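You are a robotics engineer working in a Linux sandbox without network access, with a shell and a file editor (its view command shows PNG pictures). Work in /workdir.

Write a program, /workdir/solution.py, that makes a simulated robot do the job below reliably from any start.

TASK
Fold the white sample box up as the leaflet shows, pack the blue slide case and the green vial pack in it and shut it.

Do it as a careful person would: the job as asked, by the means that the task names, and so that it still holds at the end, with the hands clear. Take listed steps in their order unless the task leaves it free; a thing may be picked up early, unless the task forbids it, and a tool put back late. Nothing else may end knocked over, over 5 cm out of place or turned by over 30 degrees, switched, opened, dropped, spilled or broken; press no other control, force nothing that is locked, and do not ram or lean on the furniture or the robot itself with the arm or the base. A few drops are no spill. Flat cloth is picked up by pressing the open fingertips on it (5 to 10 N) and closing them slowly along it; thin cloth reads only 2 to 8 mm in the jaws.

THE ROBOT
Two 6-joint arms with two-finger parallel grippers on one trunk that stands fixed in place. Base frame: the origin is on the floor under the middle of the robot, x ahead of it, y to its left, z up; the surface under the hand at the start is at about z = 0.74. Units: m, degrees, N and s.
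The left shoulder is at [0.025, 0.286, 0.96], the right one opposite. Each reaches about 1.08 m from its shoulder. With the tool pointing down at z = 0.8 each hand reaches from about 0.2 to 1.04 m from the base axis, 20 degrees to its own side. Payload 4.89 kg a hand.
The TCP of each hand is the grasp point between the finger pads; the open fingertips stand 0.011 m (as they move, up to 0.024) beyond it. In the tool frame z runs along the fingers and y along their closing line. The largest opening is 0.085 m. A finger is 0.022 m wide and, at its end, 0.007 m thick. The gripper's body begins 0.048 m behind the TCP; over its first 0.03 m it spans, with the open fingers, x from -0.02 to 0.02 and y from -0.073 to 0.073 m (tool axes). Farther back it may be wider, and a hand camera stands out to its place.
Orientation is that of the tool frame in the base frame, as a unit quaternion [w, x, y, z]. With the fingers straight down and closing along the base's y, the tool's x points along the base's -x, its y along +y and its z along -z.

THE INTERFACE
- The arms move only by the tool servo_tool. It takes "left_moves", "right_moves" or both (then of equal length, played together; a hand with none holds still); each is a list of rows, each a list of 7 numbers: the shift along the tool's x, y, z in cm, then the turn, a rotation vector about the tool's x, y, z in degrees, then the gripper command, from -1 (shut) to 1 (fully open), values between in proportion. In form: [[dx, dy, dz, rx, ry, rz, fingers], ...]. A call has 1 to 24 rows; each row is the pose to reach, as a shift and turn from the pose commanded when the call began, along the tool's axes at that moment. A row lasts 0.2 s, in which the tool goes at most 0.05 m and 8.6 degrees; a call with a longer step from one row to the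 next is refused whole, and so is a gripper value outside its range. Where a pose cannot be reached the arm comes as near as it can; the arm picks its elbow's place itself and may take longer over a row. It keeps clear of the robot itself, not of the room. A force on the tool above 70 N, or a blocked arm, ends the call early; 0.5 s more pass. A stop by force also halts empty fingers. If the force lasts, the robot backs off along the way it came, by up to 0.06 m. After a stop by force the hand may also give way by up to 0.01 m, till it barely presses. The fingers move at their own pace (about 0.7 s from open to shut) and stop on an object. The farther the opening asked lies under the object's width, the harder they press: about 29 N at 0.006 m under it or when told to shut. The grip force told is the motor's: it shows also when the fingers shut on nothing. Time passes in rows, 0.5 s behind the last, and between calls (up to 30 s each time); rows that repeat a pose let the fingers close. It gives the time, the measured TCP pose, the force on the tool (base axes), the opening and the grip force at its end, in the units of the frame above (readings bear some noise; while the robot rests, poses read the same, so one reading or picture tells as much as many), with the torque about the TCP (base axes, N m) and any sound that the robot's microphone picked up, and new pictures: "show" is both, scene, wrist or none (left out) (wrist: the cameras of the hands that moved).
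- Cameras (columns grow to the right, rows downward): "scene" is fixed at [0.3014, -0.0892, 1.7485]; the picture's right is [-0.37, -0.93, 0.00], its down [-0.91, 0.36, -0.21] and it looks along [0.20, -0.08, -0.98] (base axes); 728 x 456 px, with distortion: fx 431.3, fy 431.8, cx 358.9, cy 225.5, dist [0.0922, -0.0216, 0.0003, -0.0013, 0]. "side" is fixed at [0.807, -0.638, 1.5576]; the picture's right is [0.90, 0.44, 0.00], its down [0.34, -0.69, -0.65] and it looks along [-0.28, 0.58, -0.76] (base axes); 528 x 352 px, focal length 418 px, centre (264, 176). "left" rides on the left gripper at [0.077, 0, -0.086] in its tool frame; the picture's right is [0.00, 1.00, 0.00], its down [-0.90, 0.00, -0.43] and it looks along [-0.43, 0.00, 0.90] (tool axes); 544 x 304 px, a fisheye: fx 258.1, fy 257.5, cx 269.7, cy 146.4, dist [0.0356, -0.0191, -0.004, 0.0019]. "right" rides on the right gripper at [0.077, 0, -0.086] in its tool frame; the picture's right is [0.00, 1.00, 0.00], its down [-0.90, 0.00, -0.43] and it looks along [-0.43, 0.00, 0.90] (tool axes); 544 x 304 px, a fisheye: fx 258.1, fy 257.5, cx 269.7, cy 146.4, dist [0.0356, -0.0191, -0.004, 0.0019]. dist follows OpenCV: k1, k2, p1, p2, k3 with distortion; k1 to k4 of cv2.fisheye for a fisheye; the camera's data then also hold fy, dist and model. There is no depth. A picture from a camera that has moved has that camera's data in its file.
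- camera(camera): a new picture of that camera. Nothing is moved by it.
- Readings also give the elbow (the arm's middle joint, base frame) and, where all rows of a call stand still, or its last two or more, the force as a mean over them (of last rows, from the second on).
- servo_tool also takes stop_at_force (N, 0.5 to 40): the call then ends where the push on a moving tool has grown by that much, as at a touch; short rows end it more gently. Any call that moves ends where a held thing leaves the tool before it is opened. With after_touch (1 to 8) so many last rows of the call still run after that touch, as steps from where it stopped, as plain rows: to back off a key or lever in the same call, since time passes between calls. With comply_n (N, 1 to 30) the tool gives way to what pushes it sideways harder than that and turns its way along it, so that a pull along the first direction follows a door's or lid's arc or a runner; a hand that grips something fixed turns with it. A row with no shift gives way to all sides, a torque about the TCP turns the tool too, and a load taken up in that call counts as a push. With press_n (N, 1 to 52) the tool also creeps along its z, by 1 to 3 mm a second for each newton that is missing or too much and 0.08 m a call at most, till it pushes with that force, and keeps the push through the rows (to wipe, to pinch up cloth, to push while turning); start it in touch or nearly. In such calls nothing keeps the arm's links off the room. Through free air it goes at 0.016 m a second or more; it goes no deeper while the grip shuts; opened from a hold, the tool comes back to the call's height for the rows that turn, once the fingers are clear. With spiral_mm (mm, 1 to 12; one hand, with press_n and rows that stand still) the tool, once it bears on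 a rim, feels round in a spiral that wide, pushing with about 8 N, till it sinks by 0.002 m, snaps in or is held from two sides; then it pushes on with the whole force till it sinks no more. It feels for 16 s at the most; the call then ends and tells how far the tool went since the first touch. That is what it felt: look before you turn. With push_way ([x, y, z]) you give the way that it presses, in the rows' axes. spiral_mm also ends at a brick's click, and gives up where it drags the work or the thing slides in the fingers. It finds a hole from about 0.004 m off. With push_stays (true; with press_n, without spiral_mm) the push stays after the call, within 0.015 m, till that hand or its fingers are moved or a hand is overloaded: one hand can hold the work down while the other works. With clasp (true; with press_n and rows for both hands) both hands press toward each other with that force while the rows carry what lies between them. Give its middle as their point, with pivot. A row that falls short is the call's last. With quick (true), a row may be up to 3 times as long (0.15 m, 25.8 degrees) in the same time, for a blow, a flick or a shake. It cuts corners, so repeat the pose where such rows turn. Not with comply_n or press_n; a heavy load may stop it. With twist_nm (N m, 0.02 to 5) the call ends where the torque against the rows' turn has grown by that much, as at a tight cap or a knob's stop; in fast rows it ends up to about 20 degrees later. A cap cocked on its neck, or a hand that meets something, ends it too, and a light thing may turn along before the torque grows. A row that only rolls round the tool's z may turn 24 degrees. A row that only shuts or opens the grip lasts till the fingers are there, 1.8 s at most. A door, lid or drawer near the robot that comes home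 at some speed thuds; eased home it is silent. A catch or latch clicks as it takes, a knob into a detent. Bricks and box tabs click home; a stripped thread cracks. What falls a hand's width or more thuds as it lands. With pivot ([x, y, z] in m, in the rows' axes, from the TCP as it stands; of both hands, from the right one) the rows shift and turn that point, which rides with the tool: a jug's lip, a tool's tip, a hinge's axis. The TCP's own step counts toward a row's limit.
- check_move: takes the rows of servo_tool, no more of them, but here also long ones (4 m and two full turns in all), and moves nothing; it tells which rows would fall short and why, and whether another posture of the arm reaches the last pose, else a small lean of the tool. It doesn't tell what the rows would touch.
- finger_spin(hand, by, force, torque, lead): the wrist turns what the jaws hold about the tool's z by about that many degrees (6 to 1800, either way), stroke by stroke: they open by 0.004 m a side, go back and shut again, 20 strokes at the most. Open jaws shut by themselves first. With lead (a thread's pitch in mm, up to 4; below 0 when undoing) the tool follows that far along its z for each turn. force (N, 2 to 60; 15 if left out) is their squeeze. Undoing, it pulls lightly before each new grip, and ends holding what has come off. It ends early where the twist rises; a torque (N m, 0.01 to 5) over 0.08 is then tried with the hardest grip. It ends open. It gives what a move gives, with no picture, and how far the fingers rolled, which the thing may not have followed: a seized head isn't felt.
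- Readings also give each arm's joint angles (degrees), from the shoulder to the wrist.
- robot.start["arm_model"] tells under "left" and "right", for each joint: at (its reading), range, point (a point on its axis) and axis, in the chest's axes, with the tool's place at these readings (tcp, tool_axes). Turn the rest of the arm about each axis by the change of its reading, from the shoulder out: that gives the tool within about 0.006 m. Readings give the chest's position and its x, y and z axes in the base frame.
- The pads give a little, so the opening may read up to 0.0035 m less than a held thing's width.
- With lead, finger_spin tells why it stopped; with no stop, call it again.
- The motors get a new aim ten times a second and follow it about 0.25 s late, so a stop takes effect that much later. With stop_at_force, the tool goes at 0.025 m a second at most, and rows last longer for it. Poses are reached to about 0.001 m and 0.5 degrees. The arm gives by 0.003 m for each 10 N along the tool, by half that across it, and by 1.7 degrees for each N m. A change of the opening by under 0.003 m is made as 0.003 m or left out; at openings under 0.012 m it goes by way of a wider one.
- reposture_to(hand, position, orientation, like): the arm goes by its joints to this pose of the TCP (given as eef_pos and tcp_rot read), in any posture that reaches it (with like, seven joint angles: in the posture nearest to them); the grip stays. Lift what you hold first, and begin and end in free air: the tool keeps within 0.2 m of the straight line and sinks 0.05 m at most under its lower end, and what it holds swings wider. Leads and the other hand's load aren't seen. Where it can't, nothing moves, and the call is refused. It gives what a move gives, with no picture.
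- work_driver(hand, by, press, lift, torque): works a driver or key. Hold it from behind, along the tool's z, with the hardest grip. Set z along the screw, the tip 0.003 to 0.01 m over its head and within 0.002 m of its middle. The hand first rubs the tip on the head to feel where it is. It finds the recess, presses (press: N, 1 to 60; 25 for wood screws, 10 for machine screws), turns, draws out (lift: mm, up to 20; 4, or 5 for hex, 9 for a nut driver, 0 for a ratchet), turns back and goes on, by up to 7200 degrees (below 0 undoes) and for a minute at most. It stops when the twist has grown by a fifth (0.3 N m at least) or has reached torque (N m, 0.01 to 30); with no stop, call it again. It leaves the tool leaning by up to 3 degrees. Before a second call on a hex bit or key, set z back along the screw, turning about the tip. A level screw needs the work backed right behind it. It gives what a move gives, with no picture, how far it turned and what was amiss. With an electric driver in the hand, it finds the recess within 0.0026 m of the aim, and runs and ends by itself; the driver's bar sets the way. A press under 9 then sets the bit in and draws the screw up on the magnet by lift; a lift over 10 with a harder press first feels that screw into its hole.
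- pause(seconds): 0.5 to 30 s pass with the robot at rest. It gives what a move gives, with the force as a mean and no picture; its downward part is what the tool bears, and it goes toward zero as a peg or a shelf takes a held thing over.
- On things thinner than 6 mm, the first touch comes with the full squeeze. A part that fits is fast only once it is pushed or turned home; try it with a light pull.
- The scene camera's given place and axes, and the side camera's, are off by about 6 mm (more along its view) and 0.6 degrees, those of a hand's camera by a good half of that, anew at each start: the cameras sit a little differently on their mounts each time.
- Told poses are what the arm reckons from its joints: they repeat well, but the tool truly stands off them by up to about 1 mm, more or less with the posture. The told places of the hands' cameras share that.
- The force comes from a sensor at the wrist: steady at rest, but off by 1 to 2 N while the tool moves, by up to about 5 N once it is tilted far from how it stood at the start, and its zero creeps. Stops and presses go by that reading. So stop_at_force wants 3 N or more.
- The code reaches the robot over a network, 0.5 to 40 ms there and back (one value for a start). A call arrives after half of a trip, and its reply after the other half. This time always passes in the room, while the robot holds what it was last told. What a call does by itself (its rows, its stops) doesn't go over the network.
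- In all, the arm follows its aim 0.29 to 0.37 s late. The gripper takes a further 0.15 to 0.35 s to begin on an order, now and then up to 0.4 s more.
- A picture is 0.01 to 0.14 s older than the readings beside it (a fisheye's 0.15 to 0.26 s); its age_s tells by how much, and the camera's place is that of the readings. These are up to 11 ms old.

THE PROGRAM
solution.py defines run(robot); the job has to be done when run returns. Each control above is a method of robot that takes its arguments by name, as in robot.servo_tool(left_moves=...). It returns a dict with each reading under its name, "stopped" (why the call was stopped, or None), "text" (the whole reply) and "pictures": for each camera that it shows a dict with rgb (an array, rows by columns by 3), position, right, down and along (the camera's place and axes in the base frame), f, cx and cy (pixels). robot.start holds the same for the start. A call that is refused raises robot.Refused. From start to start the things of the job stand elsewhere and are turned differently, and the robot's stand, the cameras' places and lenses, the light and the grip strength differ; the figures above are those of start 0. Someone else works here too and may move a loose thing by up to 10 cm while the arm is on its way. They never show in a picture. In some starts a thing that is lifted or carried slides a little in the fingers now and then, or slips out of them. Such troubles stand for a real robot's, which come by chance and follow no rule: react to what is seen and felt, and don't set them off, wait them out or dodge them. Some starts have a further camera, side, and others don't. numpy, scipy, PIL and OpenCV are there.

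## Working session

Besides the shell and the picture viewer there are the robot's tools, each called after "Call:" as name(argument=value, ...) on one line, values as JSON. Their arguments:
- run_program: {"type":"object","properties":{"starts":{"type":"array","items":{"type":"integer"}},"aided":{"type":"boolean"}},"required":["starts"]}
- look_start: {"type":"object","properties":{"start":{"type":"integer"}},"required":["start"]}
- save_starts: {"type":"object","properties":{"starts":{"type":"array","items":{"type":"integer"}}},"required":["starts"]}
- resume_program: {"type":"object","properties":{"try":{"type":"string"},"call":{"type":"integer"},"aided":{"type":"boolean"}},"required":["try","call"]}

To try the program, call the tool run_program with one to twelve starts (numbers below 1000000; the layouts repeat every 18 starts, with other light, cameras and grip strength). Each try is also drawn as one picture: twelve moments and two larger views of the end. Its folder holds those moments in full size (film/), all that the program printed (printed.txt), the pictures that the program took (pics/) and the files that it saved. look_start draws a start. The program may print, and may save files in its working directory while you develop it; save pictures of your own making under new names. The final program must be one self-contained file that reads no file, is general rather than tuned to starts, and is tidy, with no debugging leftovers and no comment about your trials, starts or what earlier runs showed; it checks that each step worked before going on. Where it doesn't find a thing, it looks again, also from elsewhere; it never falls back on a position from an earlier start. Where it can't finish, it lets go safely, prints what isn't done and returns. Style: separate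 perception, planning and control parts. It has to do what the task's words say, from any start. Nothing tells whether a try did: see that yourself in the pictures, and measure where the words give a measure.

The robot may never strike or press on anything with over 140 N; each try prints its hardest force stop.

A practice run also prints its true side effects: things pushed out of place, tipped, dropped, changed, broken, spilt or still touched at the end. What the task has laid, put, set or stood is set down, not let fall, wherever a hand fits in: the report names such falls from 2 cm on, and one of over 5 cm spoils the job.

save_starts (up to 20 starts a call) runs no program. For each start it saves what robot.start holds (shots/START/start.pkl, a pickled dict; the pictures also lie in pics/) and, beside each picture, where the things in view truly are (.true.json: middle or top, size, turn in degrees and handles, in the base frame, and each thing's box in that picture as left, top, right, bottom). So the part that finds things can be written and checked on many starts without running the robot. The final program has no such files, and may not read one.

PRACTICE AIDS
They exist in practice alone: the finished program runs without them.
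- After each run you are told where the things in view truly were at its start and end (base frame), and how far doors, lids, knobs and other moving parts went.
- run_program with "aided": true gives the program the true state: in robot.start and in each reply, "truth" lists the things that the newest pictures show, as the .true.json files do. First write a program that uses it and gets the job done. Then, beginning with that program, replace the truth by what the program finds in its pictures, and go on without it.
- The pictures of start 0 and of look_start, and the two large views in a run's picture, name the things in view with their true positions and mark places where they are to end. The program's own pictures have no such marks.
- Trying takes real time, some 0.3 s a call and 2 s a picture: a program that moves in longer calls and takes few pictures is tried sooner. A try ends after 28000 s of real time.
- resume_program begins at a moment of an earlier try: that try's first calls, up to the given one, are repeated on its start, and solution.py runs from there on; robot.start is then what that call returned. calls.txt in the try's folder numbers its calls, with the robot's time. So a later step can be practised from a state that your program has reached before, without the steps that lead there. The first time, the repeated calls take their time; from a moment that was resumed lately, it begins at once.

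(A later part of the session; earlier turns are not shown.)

```bash
cd /workdir && cat solution.py | sed -n 1,520p
```

```text
"""Folds the white sample box, packs the slide case and the vial pack in it and shuts it.

Lengths are in mm, angles in degrees, forces in N. In the box's own frame u points from the
middle of the base toward the lid, v to the left of that and z up from the table.
"""
from contextlib import suppress
from dataclasses import dataclass
from functools import partial
from itertools import chain

import cv2
import numpy as np
from scipy.optimize import least_squares
from scipy.spatial.transform import Rotation

# ----------------------------------------------------------------------------- geometry

UP = np.array([0., 0., 1.])
TABLE = 740.
CARD = 3.
RIM = 50.    # the height of the tray's walls
REST_SHARE = .57    # of the angle that a crease was held at
FRONT_U, BACK_U, LID_U, FLAP_U = -71.8, 71.6, 119.5, 252.6    # the creases across the blank
SIDE_V, WING_V = 81.4, 77.1    # and those along it
SIDES = {'left': 1, 'right': -1}
FINGER_HALF = 11.    # half a finger's width
WIDE = 85.    # the largest opening


class Failed(Exception):
    """A step did not work."""


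def cos_sin(angle):
    return np.array([np.cos(np.radians(angle)), np.sin(np.radians(angle))])


def heading(angle):
    return np.array([*cos_sin(angle), 0.])


def turned(axis, angle):
    return cv2.Rodrigues(np.radians(np.asarray(axis, float) * angle))[0]


def wrapped(angle, period=360):
    return (angle + period / 2) % period - period / 2


def finger_reach(opening):
    """How far the fingertips stand beyond the tool's centre point."""
    return np.sqrt(57.15 ** 2 - (opening / 2 - 5.5) ** 2) - 33.2


@dataclass
class Frame:
    """Where a thing lies: its middle, its direction, the height of its underside and its slope."""
    x: float
    y: float
    yaw: float
    z: float = TABLE
    slope: float = 0.

    @property
    def origin(self):
        return np.array([self.x, self.y, self.z])

    @property
    def axes(self):
        return turned(UP, self.yaw) @ turned((0, -1, 0), self.slope)

    def world(self, points):
        return self.origin + np.asarray(points, float) @ self.axes.T

    def local(self, points):
        return (np.asarray(points, float) - self.origin) @ self.axes

    def pose(self, point, axes, opening=0.):
        return self.world(point), self.axes @ axes, opening

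    def moved(self, u, v, turn=0., rise=0.):
        x, y, z = self.world((u, v, rise))
        return Frame(x, y, self.yaw + turn, z)

    def folded(self, u, angle):
        """The frame in which what lies beyond the crease at u keeps its coordinates when it is folded up."""
        crease, slope = (u, 0, CARD / 2), self.slope + angle
        x, y, z = self.world(crease) - Frame(0, 0, self.yaw, 0, slope).world(crease)
        return Frame(x, y, self.yaw, z, slope)

    def is_near(self, other, distance, turn, period=360):
        gap = np.hypot(self.x - other.x, self.y - other.y)
        return gap < distance and abs(wrapped(self.yaw - other.yaw, period)) < turn


def prism(outline, height):
    """The lower and the upper ring of corners of a flat convex solid."""
    return np.array([[(*corner, z) for corner in outline] for z in (0., height)])


def strip(near, near_half, far, far_half):
    return [(near, -near_half), (far, -far_half), (far, far_half), (near, near_half)]


def blank_panels():
    """The die cut: for each panel its parent, a point of its crease, its way out and its outline."""
    panels = {
        'base': (None, (0, 0), 0, strip(FRONT_U, SIDE_V, BACK_U, SIDE_V)),
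        'front wall': ('base', (FRONT_U, 0), 180, strip(FRONT_U, 82.5, -119.8, 82.5)),
        'wall top': ('front wall', (-119.8, 0), 180, strip(-119.8, 79, -126.3, 79)),
        'inner wall': ('wall top', (-126.3, 0), 180, strip(-126.3, 78.5, -173, 76)),
        'back wall': ('base', (BACK_U, 0), 0, strip(BACK_U, 80, LID_U, 80)),
        'lid': ('back wall', (LID_U, 0), 0, strip(LID_U, WING_V, FLAP_U, WING_V)),
        'flap': ('lid', (FLAP_U, 0), 0, strip(FLAP_U, 70.5, 292.5, 60.5)),
    }
    left_half = {
        'side': ('base', (0, SIDE_V), 90, [(-68.3, SIDE_V), (68.1, SIDE_V), (68.1, 130), (-68.3, 130)]),
        'front ear': ('side', (-68.3, 0), 180, [(-68.3, 84), (-68.3, 128.3), (-108, 128.3), (-128, 118), (-128, 84)]),
        'back ear': ('side', (68.1, 0), 0, [(68.1, 84), (68.1, 128.3), (104, 128.3), (124, 117.5), (124, 84)]),
        'wing': ('lid', (0, WING_V), 90, [(126, WING_V), (133, 92), (150, 105), (171, 117), (231, 117), (246, WING_V)]),
        'tab': ('inner wall', (-173, 0), 180, [(-173, 28), (-173, 62), (-175.8, 62), (-175.8, 28)]),
    }
    for side, sign in SIDES.items():
        for name, (parent, (u, v), out, outline) in left_half.items():
            parent = f'{side} {parent}' if parent in left_half else parent
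            panels[f'{side} {name}'] = (parent, (u, sign * v), sign * out, [(a, sign * b) for a, b in outline])
    return panels


PANELS = blank_panels()
BLANK_MIDDLE = (58, 0, 0)


def box_solids(folds):
    """The panels in the box's frame, with the creases at the given angles."""
    solids, places = {}, {None: (np.eye(3), np.zeros(3))}
    for name, (parent, crease, out, outline) in PANELS.items():
        axes, shift = places[parent]
        crease, fold = np.array([*crease, CARD / 2]), turned(heading(out - 90), folds.get(name, 0))
        axes, shift = places[name] = axes @ fold, shift + axes @ (crease - fold @ crease)
        solids[name] = shift + prism(outline, CARD) @ axes.T
    return solids


def corners_of(solids):
    return np.vstack([corners.reshape(-1, 3) for corners in solids.values()])


def footprint(solids, frame):
    """The corners of the solids, seen from above."""
    return frame.world(corners_of(solids))[:, :2]


@dataclass(frozen=True)
class Item:
    name: str
    colour: str
    length: float
    width: float
    height: float
    packed_v: float

    @property
    def solids(self):
        outline = strip(-self.length / 2, self.width / 2, self.length / 2, self.width / 2)
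        return {self.name: prism(outline, self.height)}


ITEMS = (Item('blue slide case', 'blue', 89, 39, 18, -34), Item('green vial pack', 'green', 100, 50, 18, 26))


# ----------------------------------------------------------------------------- perception

TONES = {'card': (3.5, 0., -2.9), 'blue': (0., -3., 3.), 'green': (-3., 6., -3.)}


def pixels_of(picture, rays):
    """Pixel coordinates of rays that are given in the camera's own axes."""
    x, y, z = np.moveaxis(rays, -1, 0)
    dist = picture.get('dist')
    if picture.get('model') == 'fisheye':
        radius = np.maximum(np.hypot(x, y), 1e-9)
        angle = np.minimum(np.arctan2(radius, z), 1.4)
        scale = angle * np.polyval([*dist[::-1], 1], angle ** 2) / radius
        a, b = x * scale, y * scale
    else:
        a, b = np.clip([x / np.maximum(z, 1e-9), y / np.maximum(z, 1e-9)], -1.2, 1.2)
        if dist is not None:
            k1, k2, p1, p2, k3 = dist
            r2 = a * a + b * b
            scale = np.polyval([k3, k2, k1, 1], r2)
            a, b = (a * scale + 2 * p1 * a * b + p2 * (r2 + 2 * a * a),
                    b * scale + 2 * p2 * a * b + p1 * (r2 + 2 * b * b))
    columns = picture['cx'] + picture['f'] * a
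    rows = picture['cy'] + picture.get('fy', picture['f']) * b
    return columns.astype(np.float32), rows.astype(np.float32)


class View:
    """A picture redrawn as a map of a level plane; columns run along x, rows along y.

    A mount is a camera's error: a shift and a rotation vector, both in its own axes.
    """

    def __init__(self, name, picture, mount, middle, half, cell):
        self.name, self.cell, self.level = name, cell, middle[2]
        axes = np.column_stack([picture['right'], picture['down'], picture['along']])
        self.eye = np.asarray(picture['position']) * 1000 + axes @ mount[:3]
        self.axes = axes @ turned(mount[3:], 1)
        self.corner = np.asarray(middle[:2], float) - half
        steps = np.arange(0, 2 * half, cell)
        self.x, self.y = np.meshgrid(self.corner[0] + steps, self.corner[1] + steps)
        rays = (np.dstack([self.x, self.y, np.full_like(self.x, self.level)]) - self.eye) @ self.axes
        self.rgb = cv2.remap(picture['rgb'].astype(np.float32), *pixels_of(picture, rays), cv2.INTER_LINEAR)
        gripper_level = .35 * np.median(picture['rgb'].max(-1))
        self.seen = cv2.erode((self.rgb.max(-1) > gripper_level).astype(np.uint8), np.ones((3, 3))) > 0
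        self.glare = self.rgb.min(-1) > 242

    def tone(self, colour):
        """How much each cell looks like card, or like the blue or the green item."""
        usual = np.median(self.rgb[self.seen], 0) if self.seen.any() else 1.
        return cv2.GaussianBlur((self.rgb / usual - 1) @ np.float32(TONES[colour]), (3, 3), .6)

    def project(self, points, mount=np.zeros(6)):
        """Where points in space appear on the map."""
        rays = ((points - self.eye) @ self.axes - mount[:3]) @ turned(mount[3:], 1) @ self.axes.T
        return self.eye[:2] + rays[..., :2] * (self.level - self.eye[2]) / rays[..., 2:]

    def sample(self, image, places):
        cells = ((places - self.corner) / self.cell).astype(np.float32).reshape(len(places), -1, 2)
        return cv2.remap(image.astype(np.float32), cells, None, cv2.INTER_LINEAR).reshape(places.shape[:-1])

    def silhouette(self, solids, frame, mount=np.zeros(6)):
        mask = np.zeros(self.x.shape, np.uint8)
        for corners in solids.values():
            cells = (self.project(frame.world(corners.reshape(-1, 3)), mount) - self.corner) / self.cell
            cv2.fillConvexPoly(mask, cv2.convexHull(np.round(cells * 16).astype(np.int32)), 1, shift=4)
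        return mask

    def outline(self, solids, frame, mount):
        """Points of the solids' edges that lie on their silhouette.

        Returns them as mixes of the solids' corners, their places on the map and their outward normals.
        """
        flat = self.project(frame.world(corners_of(solids)), mount)
        pick = np.eye(len(flat))
        mixes, normals, first = [], [], 0
        for corners in solids.values():
            rings = first + np.arange(corners.size // 3).reshape(2, -1)
            first += rings.size
            for ring, other in (rings, rings[::-1]):
                for start, end, opposite in zip(np.roll(ring, 1), ring, other):
                    along = flat[end] - flat[start]
                    normal = np.array([along[1], -along[0]]) / max(np.linalg.norm(along), 1e-9)
                    normal *= np.sign(normal @ (flat[end] - flat[ring].mean(0)))
                    count = int(min(np.linalg.norm(along), 300) / 6)
                    if normal @ (flat[end] - flat[opposite]) >= 0:
                        mixes += [pick[start] + (pick[end] - pick[start]) * (k + .5) / count for k in range(count)]
                        normals += [normal] * count
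        mixes, normals = np.array(mixes), np.array(normals)
        places = self.project(frame.world(mixes @ corners_of(solids)), mount)
        outside = places[:, None] + normals[:, None] * (self.cell * 2 + np.array([0., 2., 4.]))[:, None]
        free = self.sample(self.silhouette(solids, frame, mount), outside).max(1) < .1
        return mixes[free], places[free], normals[free]

    def edges(self, image, places, normals, reach):
        """For each place, the distance along its normal to the best step down in the image, and its height."""
        span = 3
        offsets = np.arange(-reach - span * self.cell, reach + (span + .5) * self.cell, self.cell)
        lines = places[:, None] + normals[:, None] * offsets[:, None]
        kernel = np.array([[.5, .8, 1, 0, -1, -.8, -.5]]) / 2.3
        steps = cv2.filter2D(self.sample(image, lines), -1, kernel)[:, span:-span]
        steps *= cv2.erode(self.sample(self.seen, lines), np.ones((1, 2 * span + 1)))[:, span:-span] > .99
        best = np.argmax(steps[:, 1:-1], 1) + 1
        before, peak, after = (steps[np.arange(len(best)), best + k] for k in (-1, 0, 1))
        shift = np.clip((after - before) / np.maximum(2 * (2 * peak - before - after), 1e-6), -1, 1)
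        return offsets[span + best] + shift * self.cell, peak * (peak >= np.maximum(before, after))


@dataclass
class Fit:
    """A model laid on pictures; share is the part of its visible outline that met an edge."""
    frame: Frame
    folds: dict
    mounts: dict
    share: float = 0.


def fit_outline(views, model, colour, frame, reaches, folds=None, loose=(), calibrate=False):
    """Lays the outline of model(folds) on the edges in the views.

    The frame is adjusted, the loose creases' angles too and, to calibrate, the cameras' mounts.
    """
    names, folds = sorted({view.name for view in views}), folds or {}
    images = [view.tone(colour) for view in views]
    spread = np.array([4.] * len(loose) + [4, 4, 4, .4, .4, .4] * len(names) * calibrate)

    def unpack(values):
        bends, errors = np.split(values[3:], [len(loose)])
        mounts = errors.reshape(-1, 6) if calibrate else np.zeros((len(names), 6))
        bent = {panel: folds.get(panel, 0) + bend for panel, bend in zip(loose, np.clip(bends, -12, 12))}
        return Fit(Frame(*values[:3], frame.z), {**folds, **bent}, dict(zip(names, mounts)))

    def misses(values):
        fit = unpack(values)
        corners = fit.frame.world(corners_of(model(fit.folds)))
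        gaps = [np.sum((view.project(mixes @ corners, fit.mounts[view.name]) - edges) * normals, 1) / view.cell
                for view, mixes, edges, normals in matches]
        return np.concatenate([*gaps, values[3:] / spread])

    values = np.concatenate([[frame.x, frame.y, frame.yaw], spread * 0])
    for reach in reaches:
        fit, matches, visible = unpack(values), [], 0
        for view, image in zip(views, images):
            mixes, places, normals = view.outline(model(fit.folds), fit.frame, fit.mounts[view.name])
            if len(mixes):
                offsets, heights = view.edges(image, places, normals, max(reach, 2 * view.cell))
                good = heights > .15
                visible += np.sum(good | (view.sample(view.seen & ~view.glare, places + normals * 4) > .99))
                matches.append((view, mixes[good], (places + normals * offsets[:, None])[good], normals[good]))
        count = sum(len(match[1]) for match in matches)
        if count < 12:
            return fit
        scale = max(reach / 4 / views[0].cell, .7)
        values = least_squares(misses, values, loss='cauchy', f_scale=scale, x_scale='jac', max_nfev=25).x
    fit = unpack(values)
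    fit.share = np.sum(np.abs(misses(values)[:count]) < 2) / max(visible, 20)
    return fit


def read_folds(view, frame, folds, loose):
    """The folds, with the loose creases at the angles whose silhouettes agree best with the view."""
    card = (2 * card_map(view) - 1) * view.seen * view.cell ** 2

    def agreement(angles):
        change = sum(abs(angles[panel] - folds[panel]) for panel in loose)
        return np.sum(view.silhouette(box_solids(angles), frame) * card) - 5 * change

    best = folds
    for panel in [*loose] * 2:
        best = max(({**best, panel: angle} for angle in (folds[panel], *range(0, 95, 6))), key=agreement)
    return best


def search_outline(view, solids, image, yaws, z=TABLE):
    """The frame in which the solids' silhouette best covers what is high in the image, and a score up to 1."""
    best, near = (-1., None), (view.x.mean(), view.y.mean())
    ring = np.ones((2 * int(12 / view.cell) + 1,) * 2)
    for yaw in yaws:
        mask = view.silhouette(solids, Frame(near[0], near[1], yaw, z))
        rim = cv2.dilate(mask, ring) - mask
        column, row, width, height = cv2.boundingRect(rim)
        template = (mask / mask.sum() - rim / rim.sum())[row:row + height, column:column + width]
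        scores = cv2.matchTemplate(image.astype(np.float32), template.astype(np.float32), cv2.TM_CCORR)
        _, score, _, (found_column, found_row) = cv2.minMaxLoc(scores)
        if score > best[0]:
            shift = np.array([found_column - column, found_row - row]) * view.cell
            best = score, Frame(near[0] + shift[0], near[1] + shift[1], yaw, z)
    return best[1], best[0]


def card_map(view):
    """0 on the bare table, 1 on white card."""
    middle = view.seen & (np.abs(view.x - 550) < 300) & (np.abs(view.y) < 480)
    if not middle.any():
        return np.zeros(view.x.shape)
    tone = view.tone('card')
    table, card = np.percentile(tone[middle], [35, 96])
    return np.clip((tone - table) / max(card - table, .3) * 1.6 - .15, 0, 1) * view.seen


def item_map(view, item):
    """0 on the table and on card, 1 on the item with its label filled in."""
    strong = np.clip(view.tone(item.colour) * 2.5 - .5, 0, 1) * view.seen
    size = 2 * int(16 / view.cell) + 1
    disc = cv2.getStructuringElement(cv2.MORPH_ELLIPSE, (size, size))
    return cv2.morphologyEx(cv2.blur(strong, (3, 3)), cv2.MORPH_CLOSE, disc)


def blank_area(view, blank):
    return cv2.dilate(view.silhouette(box_solids({}), blank), np.ones((9, 9))) > 0


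def table_near_edge(view, blank):
    """The x of the long edge that crosses the map between the robot and the blank."""
    smooth = cv2.GaussianBlur(view.rgb, (0, 0), 1.)
    change = np.linalg.norm(np.roll(smooth, 2, 1) - np.roll(smooth, -2, 1), axis=2)
    change[blank_area(view, blank) | (np.abs(view.y) > 450)] = np.nan
    strength, x = np.nanpercentile(change, 35, axis=0), view.x[0]
    middle = blank.world(BLANK_MIDDLE)[0]
    plain = np.median(strength[np.abs(x - middle) < 100])
    edges = x[(strength > 2.5 * plain) & (x < middle - 100) & (x > 150)]
    return edges.max() if len(edges) else footprint(box_solids({}), blank)[:, 0].min()


def leaflet_near_edge(view, blank):
    """The smallest x of the large white board that stands behind the blank."""
    white = (card_map(view) > .6) & ~blank_area(view, blank) & (view.x > blank.x) & (np.abs(view.y) < 480)
    white = cv2.morphologyEx(white.astype(np.uint8), cv2.MORPH_CLOSE, np.ones((3, 3)))
    _, _, blobs, _ = cv2.connectedComponentsWithStats(cv2.morphologyEx(white, cv2.MORPH_OPEN, np.ones((3, 3))))
    boards = [view.x[0, left] for left, _, width, _, area in blobs[1:]
              if area * view.cell ** 2 > 6000 and view.x[0, left + width - 1] > 750]
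    return min(boards, default=footprint(box_solids({}), blank)[:, 0].max() + 80)


class Eyes:
    """Takes pictures and finds the things in them. A shot is a camera's name with one of its pictures."""

    def __init__(self, robot):
        self.robot = robot
        self.mounts = {name: np.zeros(6) for name in ('scene', 'left', 'right')}

    def take(self, camera):
        return camera, self.robot.camera(camera=camera)['pictures'][camera]

    def view(self, shot, middle=(550, 0, TABLE), half=720, cell=4):
        return View(*shot, self.mounts[shot[0]], middle, half, cell)

    def close_view(self, shot, middle, half):
        return self.view(shot, middle, half, 2 if shot[0] == 'scene' else 1)

    def free_depth(self, shot, blank):
        """How far the free surface goes toward the robot and away from it."""
        view = self.view(shot)
        return table_near_edge(view, blank), leaflet_near_edge(view, blank)

    def search_box(self, shot, folds, loose, yaws):
        """The fit of the box wherever it is, or None."""
        view = self.view(shot)
        frame, score = search_outline(view, box_solids(folds), card_map(view), yaws)
        return self.find_box(shot, frame, folds, loose) if score > .4 else None

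    def find_box(self, shot, guess, folds, loose):
        """The fit of the box, given about where it is and how it is folded, or None."""
        middle = guess.world(BLANK_MIDDLE)
        coarse, fine = self.view(shot, middle, 320, 2), self.close_view(shot, middle, 320)

        def fit_from(start):
            rough = read_folds(coarse, start, folds, loose)
            return fit_outline([fine], box_solids, 'card', start, (16, 8, 3), rough, loose)

        fit = fit_from(guess)
        for u, v in ((0, -14), (0, 14), (-14, 0), (14, 0)):
            if fit.share < .72 and (other := fit_from(guess.moved(u, v))).share > fit.share + .08:
                fit = other
        if fit.share > .55 and not fit.frame.is_near(guess, 6, 2):
            fit = fit_from(fit.frame)
        return fit if fit.share > .55 else None

    def find_item(self, item, shot, near=None, held=False):
        """The frame of an item that lies flat, anywhere or near a frame, or None. A held one may have sunk."""
        z = near.z if near else TABLE
        top = z + item.height
        view = self.view(shot, (near.x, near.y, top), 200, 2) if near else self.view(shot, (550, 0, top))
        frame, score = search_outline(view, item.solids, item_map(view, item), range(0, 180, 10), z)
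        if score < .5:
            return None

        def model(slack):
            return {name: corners - UP * slack['sunk'] for name, corners in item.solids.items()}

        fine = self.close_view(shot, (frame.x, frame.y, top), 150)
        fit = fit_outline([fine], model, item.colour, frame, (10, 5, 3), {'sunk': 0.}, ['sunk'] if held else [])
        return fit.frame.moved(0, 0, rise=-fit.folds['sunk']) if fit.share > .45 else None

    def find_in_tray(self, item, shot, box):
        """The outline of the item, however it lies, if all of it is seen through the tray's opening; or None."""
        view = self.view(shot, box.world((0, 0, RIM)), 130, 2)
        mask = (item_map(view, item) > .5).astype(np.uint8)
        for patch in cv2.findContours(mask, cv2.RETR_EXTERNAL, cv2.CHAIN_APPROX_SIMPLE)[0]:
            outline = view.corner + patch[:, 0] * view.cell
            u, v, _ = box.local(np.insert(outline, 2, view.level, axis=1)).T
            within_rim = -66 < u.min() and u.max() < BACK_U and np.abs(v).max() < SIDE_V
            if within_rim and cv2.contourArea(patch) * view.cell ** 2 > 700:
                return outline
        return None

    def lid_is_flush(self, shot, box):
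        """Whether a dark slit shows between the bright tops of lid and front wall; a lid that is ajar hides it."""
        view = self.close_view(shot, box.world((0, 0, RIM)), 130)
        places = box.world([[(u, v, RIM) for v in range(-60, 61, 4)] for u in range(-90, -38)])[..., :2]
        brightness = np.percentile(view.sample(view.rgb.sum(2), places), 75, axis=1).astype(np.float32)[None]
        beside = cv2.morphologyEx(brightness, cv2.MORPH_CLOSE, np.ones((1, 11)))
        return np.any((brightness < .8 * beside) & (beside > .8 * brightness.max()))

    def search_blank(self, shot):
        """The fit of the flat blank wherever it is, or None, while the camera's error is still unknown."""
        view = self.view(shot)
        frame, score = search_outline(view, box_solids({}), card_map(view), range(-180, 180, 5))
        return self.fit_blank([shot], frame) if score > .4 else None

    def fit_blank(self, shots, guess):
        """The fit of the flat blank together with the cameras' mounting errors, or None."""
        views = [self.close_view(shot, guess.world(BLANK_MIDDLE), 350) for shot in shots]
        fit = fit_outline(views, box_solids, 'card', guess, (55, 30, 16, 8, 4, 3), calibrate=True)
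        return fit if fit.share > .7 else None

    def correct_mounts(self, fit):
        self.mounts = {name: mount + fit.mounts.get(name, 0) for name, mount in self.mounts.items()}

# ----------------------------------------------------------------------------- planning

WORK_X, WORK_Y, WORK_YAW = 540., 10., -90.    # where both hands reach all round the blank
GRIP_HEIGHT = 4.    # of the fingertips above a held item's underside
LOW, OVER_WALL = 26., 64.    # of a carried item's underside above the table

# How a hand holds the box down: the hand, its u, the way it leans, how far, and its force.
PIN_FROM_BACK = ('right', 25, 0, 35, 38)
PIN_FROM_FRONT = ('left', -15, 180, 35, 35)

# From where a hand's camera looks at the box: the hand and its fingertips' u and z.
VIEW_OF_FRONT = ('left', -70, 170)
VIEW_OF_TRAY = ('left', -10, 190)
VIEW_OF_TOP = ('right', 70, 170)
VIEW_OF_BACK = ('right', 150, 215)


def tool(camera, lean=0., toward=None):
    """Tool axes with the fingers down and the camera toward a heading; the top leans that way or another."""
    x = heading(camera)
```

```bash
cd /workdir && cat solution.py | sed -n 520,990p
```

```text
    x = heading(camera)
    upright = np.column_stack([x, np.cross(-UP, x), -UP])
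    return turned(np.cross(UP, heading(camera if toward is None else toward)), lean) @ upright


def viewpoint(box, u, z):
    """The pose in which a hand's camera looks straight down on the box's middle line."""
    return box.pose((u, 35, z), tool(-90, 20, 90))


def nearer_hand(frame):
    return 'left' if frame.y > 0 else 'right'


def wrist_heading(direction, near=180):
    """Of a direction and its opposite, the one nearer to a heading: by default the one toward the robot."""
    return near + wrapped(direction - near, 180)


def grips(frame):
    """Camera headings and leans for gripping an item. Near the shoulder only a leaning hand gets down to the table."""
    camera = wrist_heading(frame.yaw)
    cameras = [other for other in (camera, camera - 180, camera + 180) if abs(other - 180) < 135]
    return [(camera, 0)] + [(other, lean) for lean in (-15, -30, -45) for other in cameras]


def over_item(item, frame, grip, back=0.):
    """The open fingers where they shut across the item's width, or drawn back from there."""
    (camera, lean), opening = grip, item.width + 26
    axes = tool(wrist_heading(frame.yaw, camera), lean)
    place = frame.origin + UP * (GRIP_HEIGHT - FINGER_HALF * cos_sin(lean)[1])
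    return place - axes[:, 2] * (back + finger_reach(item.width) - finger_reach(opening)), axes, opening


def hull(points):
    return cv2.convexHull(np.float32(points)[:, :2].copy())


def clearance(item, frame, areas):
    rim = [(u * item.length / 2, v * item.width / 2, 0) for u in np.linspace(-1, 1, 5) for v in (-1, 1)]
    return min(-cv2.pointPolygonTest(area, (x, y), True) for area in areas for x, y, _ in frame.world(rim))


class Room:
    """The free part of the table, between its near edge and the leaflet, and the place to fold the blank in it."""

    def __init__(self, near, far, blank, items):
        things = [footprint(box_solids({}), blank), *(footprint(item.solids, frame) for item, frame in items.items())]
        self.near, self.far = min(near, np.vstack(things)[:, 0].min()), far
        nearest, farthest = self.near + 165, far - 230
        x = np.clip(WORK_X, nearest, farthest) if nearest < farthest else (nearest + farthest) / 2
        self.place = Frame(x, WORK_Y, WORK_YAW)

    def is_in_place(self, blank):
        return abs(blank.x - self.place.x) < 18 and blank.is_near(self.place, 35, 5)

    def path(self, blank):
        """The frames that the blank goes through to its place, keeping off the leaflet."""
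        start, end = blank.world(BLANK_MIDDLE), self.place.world(BLANK_MIDDLE)
        turn = wrapped(self.place.yaw - blank.yaw)
        path = []
        for part in np.linspace(0, 1, 25):
            x, y, _ = start + (end - start) * part
            frame = Frame(x, y, blank.yaw + turn * part).moved(-BLANK_MIDDLE[0], 0)
            frame.x -= max(0, footprint(box_solids({}), frame)[:, 0].max() - self.far + 30) * min(1, part * 12)
            path.append(frame)
        return path

    @staticmethod
    def needed_areas(path):
        """Convex areas that the blank and the fingers sweep along a path, and that the hands need at its end."""
        clamped = np.vstack([corners_of(box_solids({})), *prism(strip(-55, 165, 55, 165), 0)])
        around = (strip(-225, 90, -140, 155), strip(-140, 155, 260, 155),
                  strip(260, 155, 330, 60), strip(330, 45, 480, 45))
        swept = [hull(frame.world(clamped)) for frame in path]
        return swept + [hull(path[-1].world(prism(outline, 0)[0])) for outline in around]

    def parking_place(self, item, items, areas):
        """The nearest spot where the item is out of the way and can be picked up again."""
        frame = items[item]
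        others = [hull(footprint(other.solids, at)) for other, at in items.items() if other != item]
        spots = [Frame(x, y, frame.yaw) for x in np.arange(max(self.near + 80, 360), self.far - 90, 15)
                 for y in np.arange(200, 441, 15) * np.sign(frame.y)]
        spots.sort(key=lambda spot: np.linalg.norm(spot.origin - frame.origin))

        def margin(spot):
            return min(clearance(item, spot, areas), clearance(item, spot, others or areas) - 10, 30)

        return max(spots, key=margin)


def clamp_stroke(path):
    """How to slide the blank by its side edges.

    Returns the left hand's side, the cameras' heading and the part of the path that is within the wrists' range.
    """
    def within_range(camera):
        inside = [abs(wrapped(frame.yaw + camera - 180)) <= 120 for frame in path]
        return path[:(inside + [False]).index(False)]

    camera = max((-90, 90), key=lambda camera: len(within_range(camera)))
    stroke = within_range(camera)
    return (1 if cos_sin(stroke[len(stroke) // 2].yaw)[0] > 0 else -1), camera, stroke


def way_into_box(box, start):
    """Low points that lead from a place on the table round the raised lid to the side of the tray."""
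    u, v, _ = box.local(start.origin)
    if u < 0:
        return [box.world(np.array([u, v, 0]) * min(1, 190 / np.hypot(u, v)))]
    side = np.copysign(170, v)
    return [box.world(point) for point in ((u, np.copysign(max(abs(v), 170), v), 0), (0, side, 0))]


def packing_place(item, box, packed):
    """A place on the tray's floor with room for the fingers, or else on top of what is in the way."""
    others = [hull(outline) for outline in packed.values()]
    for v in sorted(range(-36, 37, 2), key=lambda v: abs(v - item.packed_v)):
        spot = box.moved(1.5, v, 0, CARD)
        if not others or clearance(item, spot, others) > 11:
            return spot
    (other, outline), = packed.items()
    middle = (outline.min(0) + outline.max(0)) / 2
    return box.moved(1.5, np.clip(box.local([*middle, TABLE])[1], -30, 30), 0, CARD + other.height)


class Crease:
    """Poses of the shut fingers in the plane across a crease, given by their leading corner.

    r runs outward from the crease and z up from the table. A lean tips the hand outward.
    """

    def __init__(self, box, point, out, length, camera):
        self.box, self.length, self.axes = box, length, tool(camera)
        self.point, self.out = np.array([*point, 0.]), heading(out)

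    def at(self, r, z, lean=0., opening=0.):
        tilt = turned(np.cross(UP, self.out), lean)
        corner = self.point + self.out * r + UP * z
        return self.box.pose(corner + FINGER_HALF * tilt @ self.out, tilt @ self.axes, opening)

    def behind(self, angle, radius, drop=0., lean=0.):
        """The corner on the back of the panel when that is folded to the angle."""
        c, s = cos_sin(angle)
        return self.at(radius * c + CARD / 2 * s, CARD / 2 * (1 - c) + radius * s - drop, lean)

    def place_of(self, tip):
        offset = self.box.local(tip) - self.point
        return offset @ self.out - FINGER_HALF, offset[2]

    def along(self, force, angle):
        c, s = cos_sin(angle)
        return force @ self.box.axes @ (self.out * c + UP * s)


def ear_pose(box, end, side, angle, z=14., gap=0.):
    """The shut fingers behind an ear; end is -1 for the front and 1 for the back."""
    c, s = cos_sin(angle)
    along, normal = np.array([end * c, -side * s, 0]), np.array([end * s, side * c, 0])
    thickness = FINGER_HALF * abs(c) + 16 * abs(s)
    crease = np.array([end * 68.3, side * 82.5, z])
    return box.pose(crease + along * 40 + normal * (CARD / 2 + thickness + gap), tool(-90))


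def straddle(box, first, second, v=0.):
    """The open hand with its two fingertips' inner edges at these (u, z) points."""
    first, second = np.array(first, float), np.array(second, float)
    (u, z), (du, dz) = (first + second) / 2, second - first
    lean = np.degrees(np.arctan2(dz, abs(du)))
    return box.pose((u, v, z), tool(-90, lean, 180 if du > 0 else 0), np.hypot(du, dz))


def scoop(box, slope, back=0.):
    """The open hand with its lower finger as a ramp under the far end of the lid, which rises at that slope."""
    u, z = 219 * cos_sin(slope) - 19 * cos_sin(37)
    tip = np.array([BACK_U + u + back, max(z, 7.5)])
    return straddle(box, tip, tip + 60 * cos_sin(127))


def fork(panel, u, opening):
    """The hand in line with a raised panel, the fingertips on either side of it at that u."""
    return panel.pose((u, 0, CARD / 2), tool(-90, 90, 0), opening)


def on_lid(box, slope):
    """(u, z) of a point on top of the lid when the back wall stands and the lid is open by that slope."""
    lid = box.folded(BACK_U, 90).folded(LID_U, 90 - slope)
    return box.local(lid.world((LID_U + 55, 0, 0)))[::2]

# ----------------------------------------------------------------------------- control


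class Slipped(Failed):
    """What a hand carried has left it."""


def centre_of(point, axes, opening):
    """The tool's centre point and axes in a pose."""
    return point - axes[:, 2] * finger_reach(opening), axes


class Hands:
    """Moves the arms. A pose is (point between the fingertips, tool axes, opening)."""

    def __init__(self, robot):
        self.robot, self.reading = robot, robot.start
        self.aim = {hand: self.tcp(hand) for hand in SIDES}
        self.opening = {hand: min(WIDE, self.width(hand)) for hand in SIDES}
        self.zero = {hand: np.zeros(3) for hand in SIDES}
        self.adrift = set()
        self.clicks = 0

    def tcp(self, hand):
        w, x, y, z = self.reading[f'{hand}_tcp_rot']
        return np.array(self.reading[f'{hand}_eef_pos']) * 1000, Rotation.from_quat([x, y, z, w]).as_matrix()

    def tip(self, hand):
        point, axes = self.tcp(hand)
        return point + axes[:, 2] * finger_reach(self.opening[hand])

    def pose(self, hand):
        point, axes = self.aim[hand]
        return point + axes[:, 2] * finger_reach(self.opening[hand]), axes, self.opening[hand]

    def width(self, hand):
        return self.reading[f'{hand}_width'] * 1000

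    def force(self, hand):
        return np.array(self.reading[f'{hand}_contact_force']) - self.zero[hand]

    def tare(self, hand):
        self.zero[hand] = self.zero[hand] + self.force(hand)

    def note(self, reading):
        """Keeps a reading and counts the clicks that were heard."""
        self.reading = reading
        self.clicks += reading['text'].partition('heard')[2].count('click')

    def wait(self, seconds):
        self.note(self.robot.pause(seconds=seconds))

    def between(self, hand, poses, step, turn):
        """The poses, with more between them so that none is farther than a step from the last."""
        path = [self.pose(hand)]
        for point, axes, opening in poses:
            legs = [(point, axes)]
            first, last = (np.degrees(np.arctan2(a[1, 0], a[0, 0])) % 360 for a in (path[-1][1], axes))
            if abs(last - first) > 120:
                legs.insert(0, ((path[-1][0] + point) / 2, tool((first + last) / 2)))
            for end, end_axes in legs:
                start, start_axes, _ = path[-1]
                spin = Rotation.from_matrix(start_axes.T @ end_axes).as_rotvec(degrees=True)
                count = int(np.ceil(max(np.linalg.norm(end - start) / step, np.linalg.norm(spin) / turn, .01) - 1e-6))
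                path += [(start + (end - start) * k / count, start_axes @ turned(spin, k / count), opening)
                         for k in range(1, count + 1)]
        return path[1:]

    def rows(self, hand, path):
        """The path as rows for servo_tool."""
        start, start_axes = self.aim[hand]
        rows = []
        for point, axes, opening in path:
            shift = (centre_of(point, axes, opening)[0] - start) @ start_axes
            spin = Rotation.from_matrix(start_axes.T @ axes).as_rotvec(degrees=True)
            rows.append([float(value) for value in (*shift / 10, *spin, 2 * opening / WIDE - 1)])
        return rows

    def reaches(self, hand, poses):
        return 'fall short' not in self.robot.check_move(**{f'{hand}_moves': self.rows(hand, poses)})['text']

    def play(self, paths, **options):
        """Runs the paths together. Returns why they were stopped, or None.

        A stop or a press shifts the robot's own aim, so the hand counts as adrift till it is measured in free air.
        """
        count = max(map(len, paths.values()))
        for first in range(0, count, 24):
            moves = {}
            for hand, path in paths.items():
                part = (path + path[-1:] * count)[first:min(first + 24, count)]
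                moves[f'{hand}_moves'] = self.rows(hand, part)
                self.aim[hand], self.opening[hand] = centre_of(*part[-1]), part[-1][2]
            self.note(self.robot.servo_tool(**moves, **options))
            stopped = self.reading['stopped']
            for hand in paths:
                gap = np.linalg.norm(self.tcp(hand)[0] - self.aim[hand][0])
                if gap > 22 and not (stopped or options or hand in self.adrift):
                    stopped = f'the {hand} hand fell short'
                if stopped or 'press_n' in options or gap > 22:
                    self.aim[hand] = self.tcp(hand)
                    self.adrift.add(hand)
                elif np.linalg.norm(self.force(hand)) < 2.5 and (hand in self.adrift or gap > 2):
                    self.aim[hand] = self.tcp(hand)
                    self.adrift.discard(hand)
            if stopped:
                return stopped
        return None

    def go(self, hand, *poses, step=35., turn=8., rest=0, **options):
        """Goes through the poses, by so many mm and degrees a row at most, and rests at the last for some rows."""
        path = self.between(hand, poses, step, turn)
        stopped = self.play({hand: path + path[-1:] * rest}, **options)
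        if stopped:
            raise (Slipped if 'held thing' in stopped else Failed)(stopped)

    def go_on(self, hand, *poses, **options):
        """Like go, for open fingers between which card comes and goes."""
        for pose in poses:
            for _ in range(4):
                try:
                    self.go(hand, pose, **options)
                    break
                except Slipped:
                    continue

    def go_both(self, poses, step=35.):
        stopped = self.play({hand: self.between(hand, path, step, 8.) for hand, path in poses.items()})
        if stopped:
            raise Failed(stopped)

    def feel(self, hand, pose, newtons, step=1.2):
        """Goes slowly toward the pose; tells whether something was met."""
        return bool(self.play({hand: self.between(hand, [pose], step, 8.)}, stop_at_force=newtons))

    def lift(self, hand, rise):
        """Goes straight up into free air, from a press too."""
        point, axes, opening = self.pose(hand)
        self.go_on(hand, (point + UP * rise, axes, opening), rest=1)
        self.aim[hand] = self.tcp(hand)
        self.adrift.discard(hand)

    def back_out(self, hand):
        """Lets go of what the fingers pinch, and draws them back the way they point."""
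        self.aim[hand] = self.tcp(hand)
        if self.opening[hand] < max(self.width(hand) - 2, 1):
            self.grip(hand, min(self.width(hand) + 12, WIDE))
        point, axes, opening = self.pose(hand)
        self.go_on(hand, (point - axes[:, 2] * np.clip(TABLE + 235 - point[2], 1, 100), axes, opening))
        self.lift(hand, 10)

    def grip(self, hand, opening):
        """Changes the opening while the wrist stays where it is."""
        point, axes = self.aim[hand]
        self.go_on(hand, (point + axes[:, 2] * finger_reach(opening), axes, opening), rest=3)

    def press(self, hand, newtons):
        """Presses straight down and keeps the push till the hand is moved."""
        way = [float(value) for value in -UP @ self.aim[hand][1]]
        self.go(hand, self.pose(hand), rest=4, press_n=newtons, push_way=way, push_stays=True)


# ----------------------------------------------------------------------------- the job

ATTEMPTS = 5
FLAP_REST = 50.    # the angle that the folded flap springs back to


def both(panel, value):
    return {f'{side} {panel}': value for side in SIDES}


def sign_of(panel):
    return SIDES[panel.split()[0]]


class Job:
    """The steps of the job. Each one looks first, so it can be begun again after a mishap."""

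    def __init__(self, robot):
        self.hands, self.eyes = Hands(robot), Eyes(robot)
        self.room = None
        self.box = None
        self.folds = dict.fromkeys(PANELS, 0.)
        self.loose = ()
        self.pinned = None
        self.load = None
        self.packing = False
        self.packed = {}

    def steps(self):
        return [('make room for the blank', self.make_room),
                ('fold the sides up', self.fold_sides),
                ('fold the front ears in', self.fold_front_ears),
                ('raise the front wall', self.raise_front_wall),
                ('roll the inner wall in and click its tabs home', self.lock_front_wall),
                ('fold the back ears in', self.fold_back_ears),
                ('raise the back wall and the lid', self.raise_lid),
                ("fold the lid's wings and flap in", self.fold_wings_and_flap),
                ('pack the slide case and the vial pack', self.pack),
                ('shut the lid', self.shut_lid)]

    def is_flat(self):
        return max(self.folds.values()) < 20

    def let_go(self):
        """Sets down what is carried and takes both hands clear."""
        self.pinned = None
        if self.load:
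            with suppress(Failed):
                self.put_back(*self.load)
        for hand in [*SIDES] * 2:    # one arm may be in the other's way at first
            with suppress(Failed):
                self.hands.back_out(hand)
                self.step_aside(hand)

    # Looking

    def step_aside(self, *hands):
        """Takes the hands up and out of the scene camera's way."""
        paths = {}
        for hand in hands or SIDES:
            point, axes, opening = self.hands.pose(hand)
            above = np.array([point[0], point[1], max(point[2], TABLE + 200)])
            paths[hand] = [(above, axes, opening), (np.array([400, 520 * SIDES[hand], TABLE + 250]), tool(180), 0.)]
        self.hands.go_both(paths)

    def shot_from(self, hand, *poses):
        self.hands.go(hand, *poses, rest=2)
        return self.eyes.take(hand)

    def shot_of_box(self, hand, u, z):
        return self.shot_from(hand, viewpoint(self.box, u, z))

    def overview(self):
        """Shots of the whole table: first from the scene camera, then from the hands."""
        self.step_aside()
        yield self.eyes.take('scene')
        for hand, side in SIDES.items():
            shots = [self.shot_from(hand, (np.array([x, side * y, TABLE + 320]), tool(180), 0.))
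                     for x, y in ((400, 330), (540, 330), (500, 60))]
            self.step_aside(hand)
            yield from shots

    def search(self, name, find, shots=()):
        """What find(shot) first gives, in the shots at hand or in new ones."""
        for shot in chain(shots, self.overview()):
            if found := find(shot):
                return found
        raise Failed(f'the {name} was not found')

    def locate(self, item, shots=()):
        return self.search(item.name, partial(self.eyes.find_item, item), shots)

    def survey(self, wanted):
        """Finds the box and returns the wanted items' frames. A folded box looks alike from all sides."""
        shots = [next(self.overview())]
        yaws = range(-180, 180, 5) if self.is_flat() else self.box.yaw + np.arange(-40, 41, 5)
        find_box = partial(self.eyes.search_box, folds=self.folds, loose=self.loose, yaws=yaws)
        self.box = self.search('box', find_box, shots).frame
        return {item: self.locate(item, shots) for item in wanted}

    def look(self, view, loose=(), expected=()):
        """Finds the box anew, and the angles of its loose creases: with a hand's camera, or else from above."""
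        self.loose, folds = tuple(loose), {**self.folds, **dict(expected)}
        shot = self.shot_of_box(*view)
        fit = self.eyes.find_box(shot, self.box, folds, self.loose)
        if fit is None:
            self.unpin()
            shot = next(self.overview())
            fit = self.eyes.find_box(shot, self.box, folds, self.loose)
        if fit is None or not fit.frame.is_near(self.box, 20, 8):
            raise Failed('the box is not where it was')
        self.box, self.folds = fit.frame, fit.folds
        return shot

    def calibrate(self):
        """Measures the cameras' errors on the flat blank, which has to lie still for that, and then the free room."""
        for _ in range(ATTEMPTS):
            blank = self.search('blank', self.eyes.search_blank).frame
            shots = [self.eyes.take('scene')]
            above = blank.world((40, 0, 200))
```

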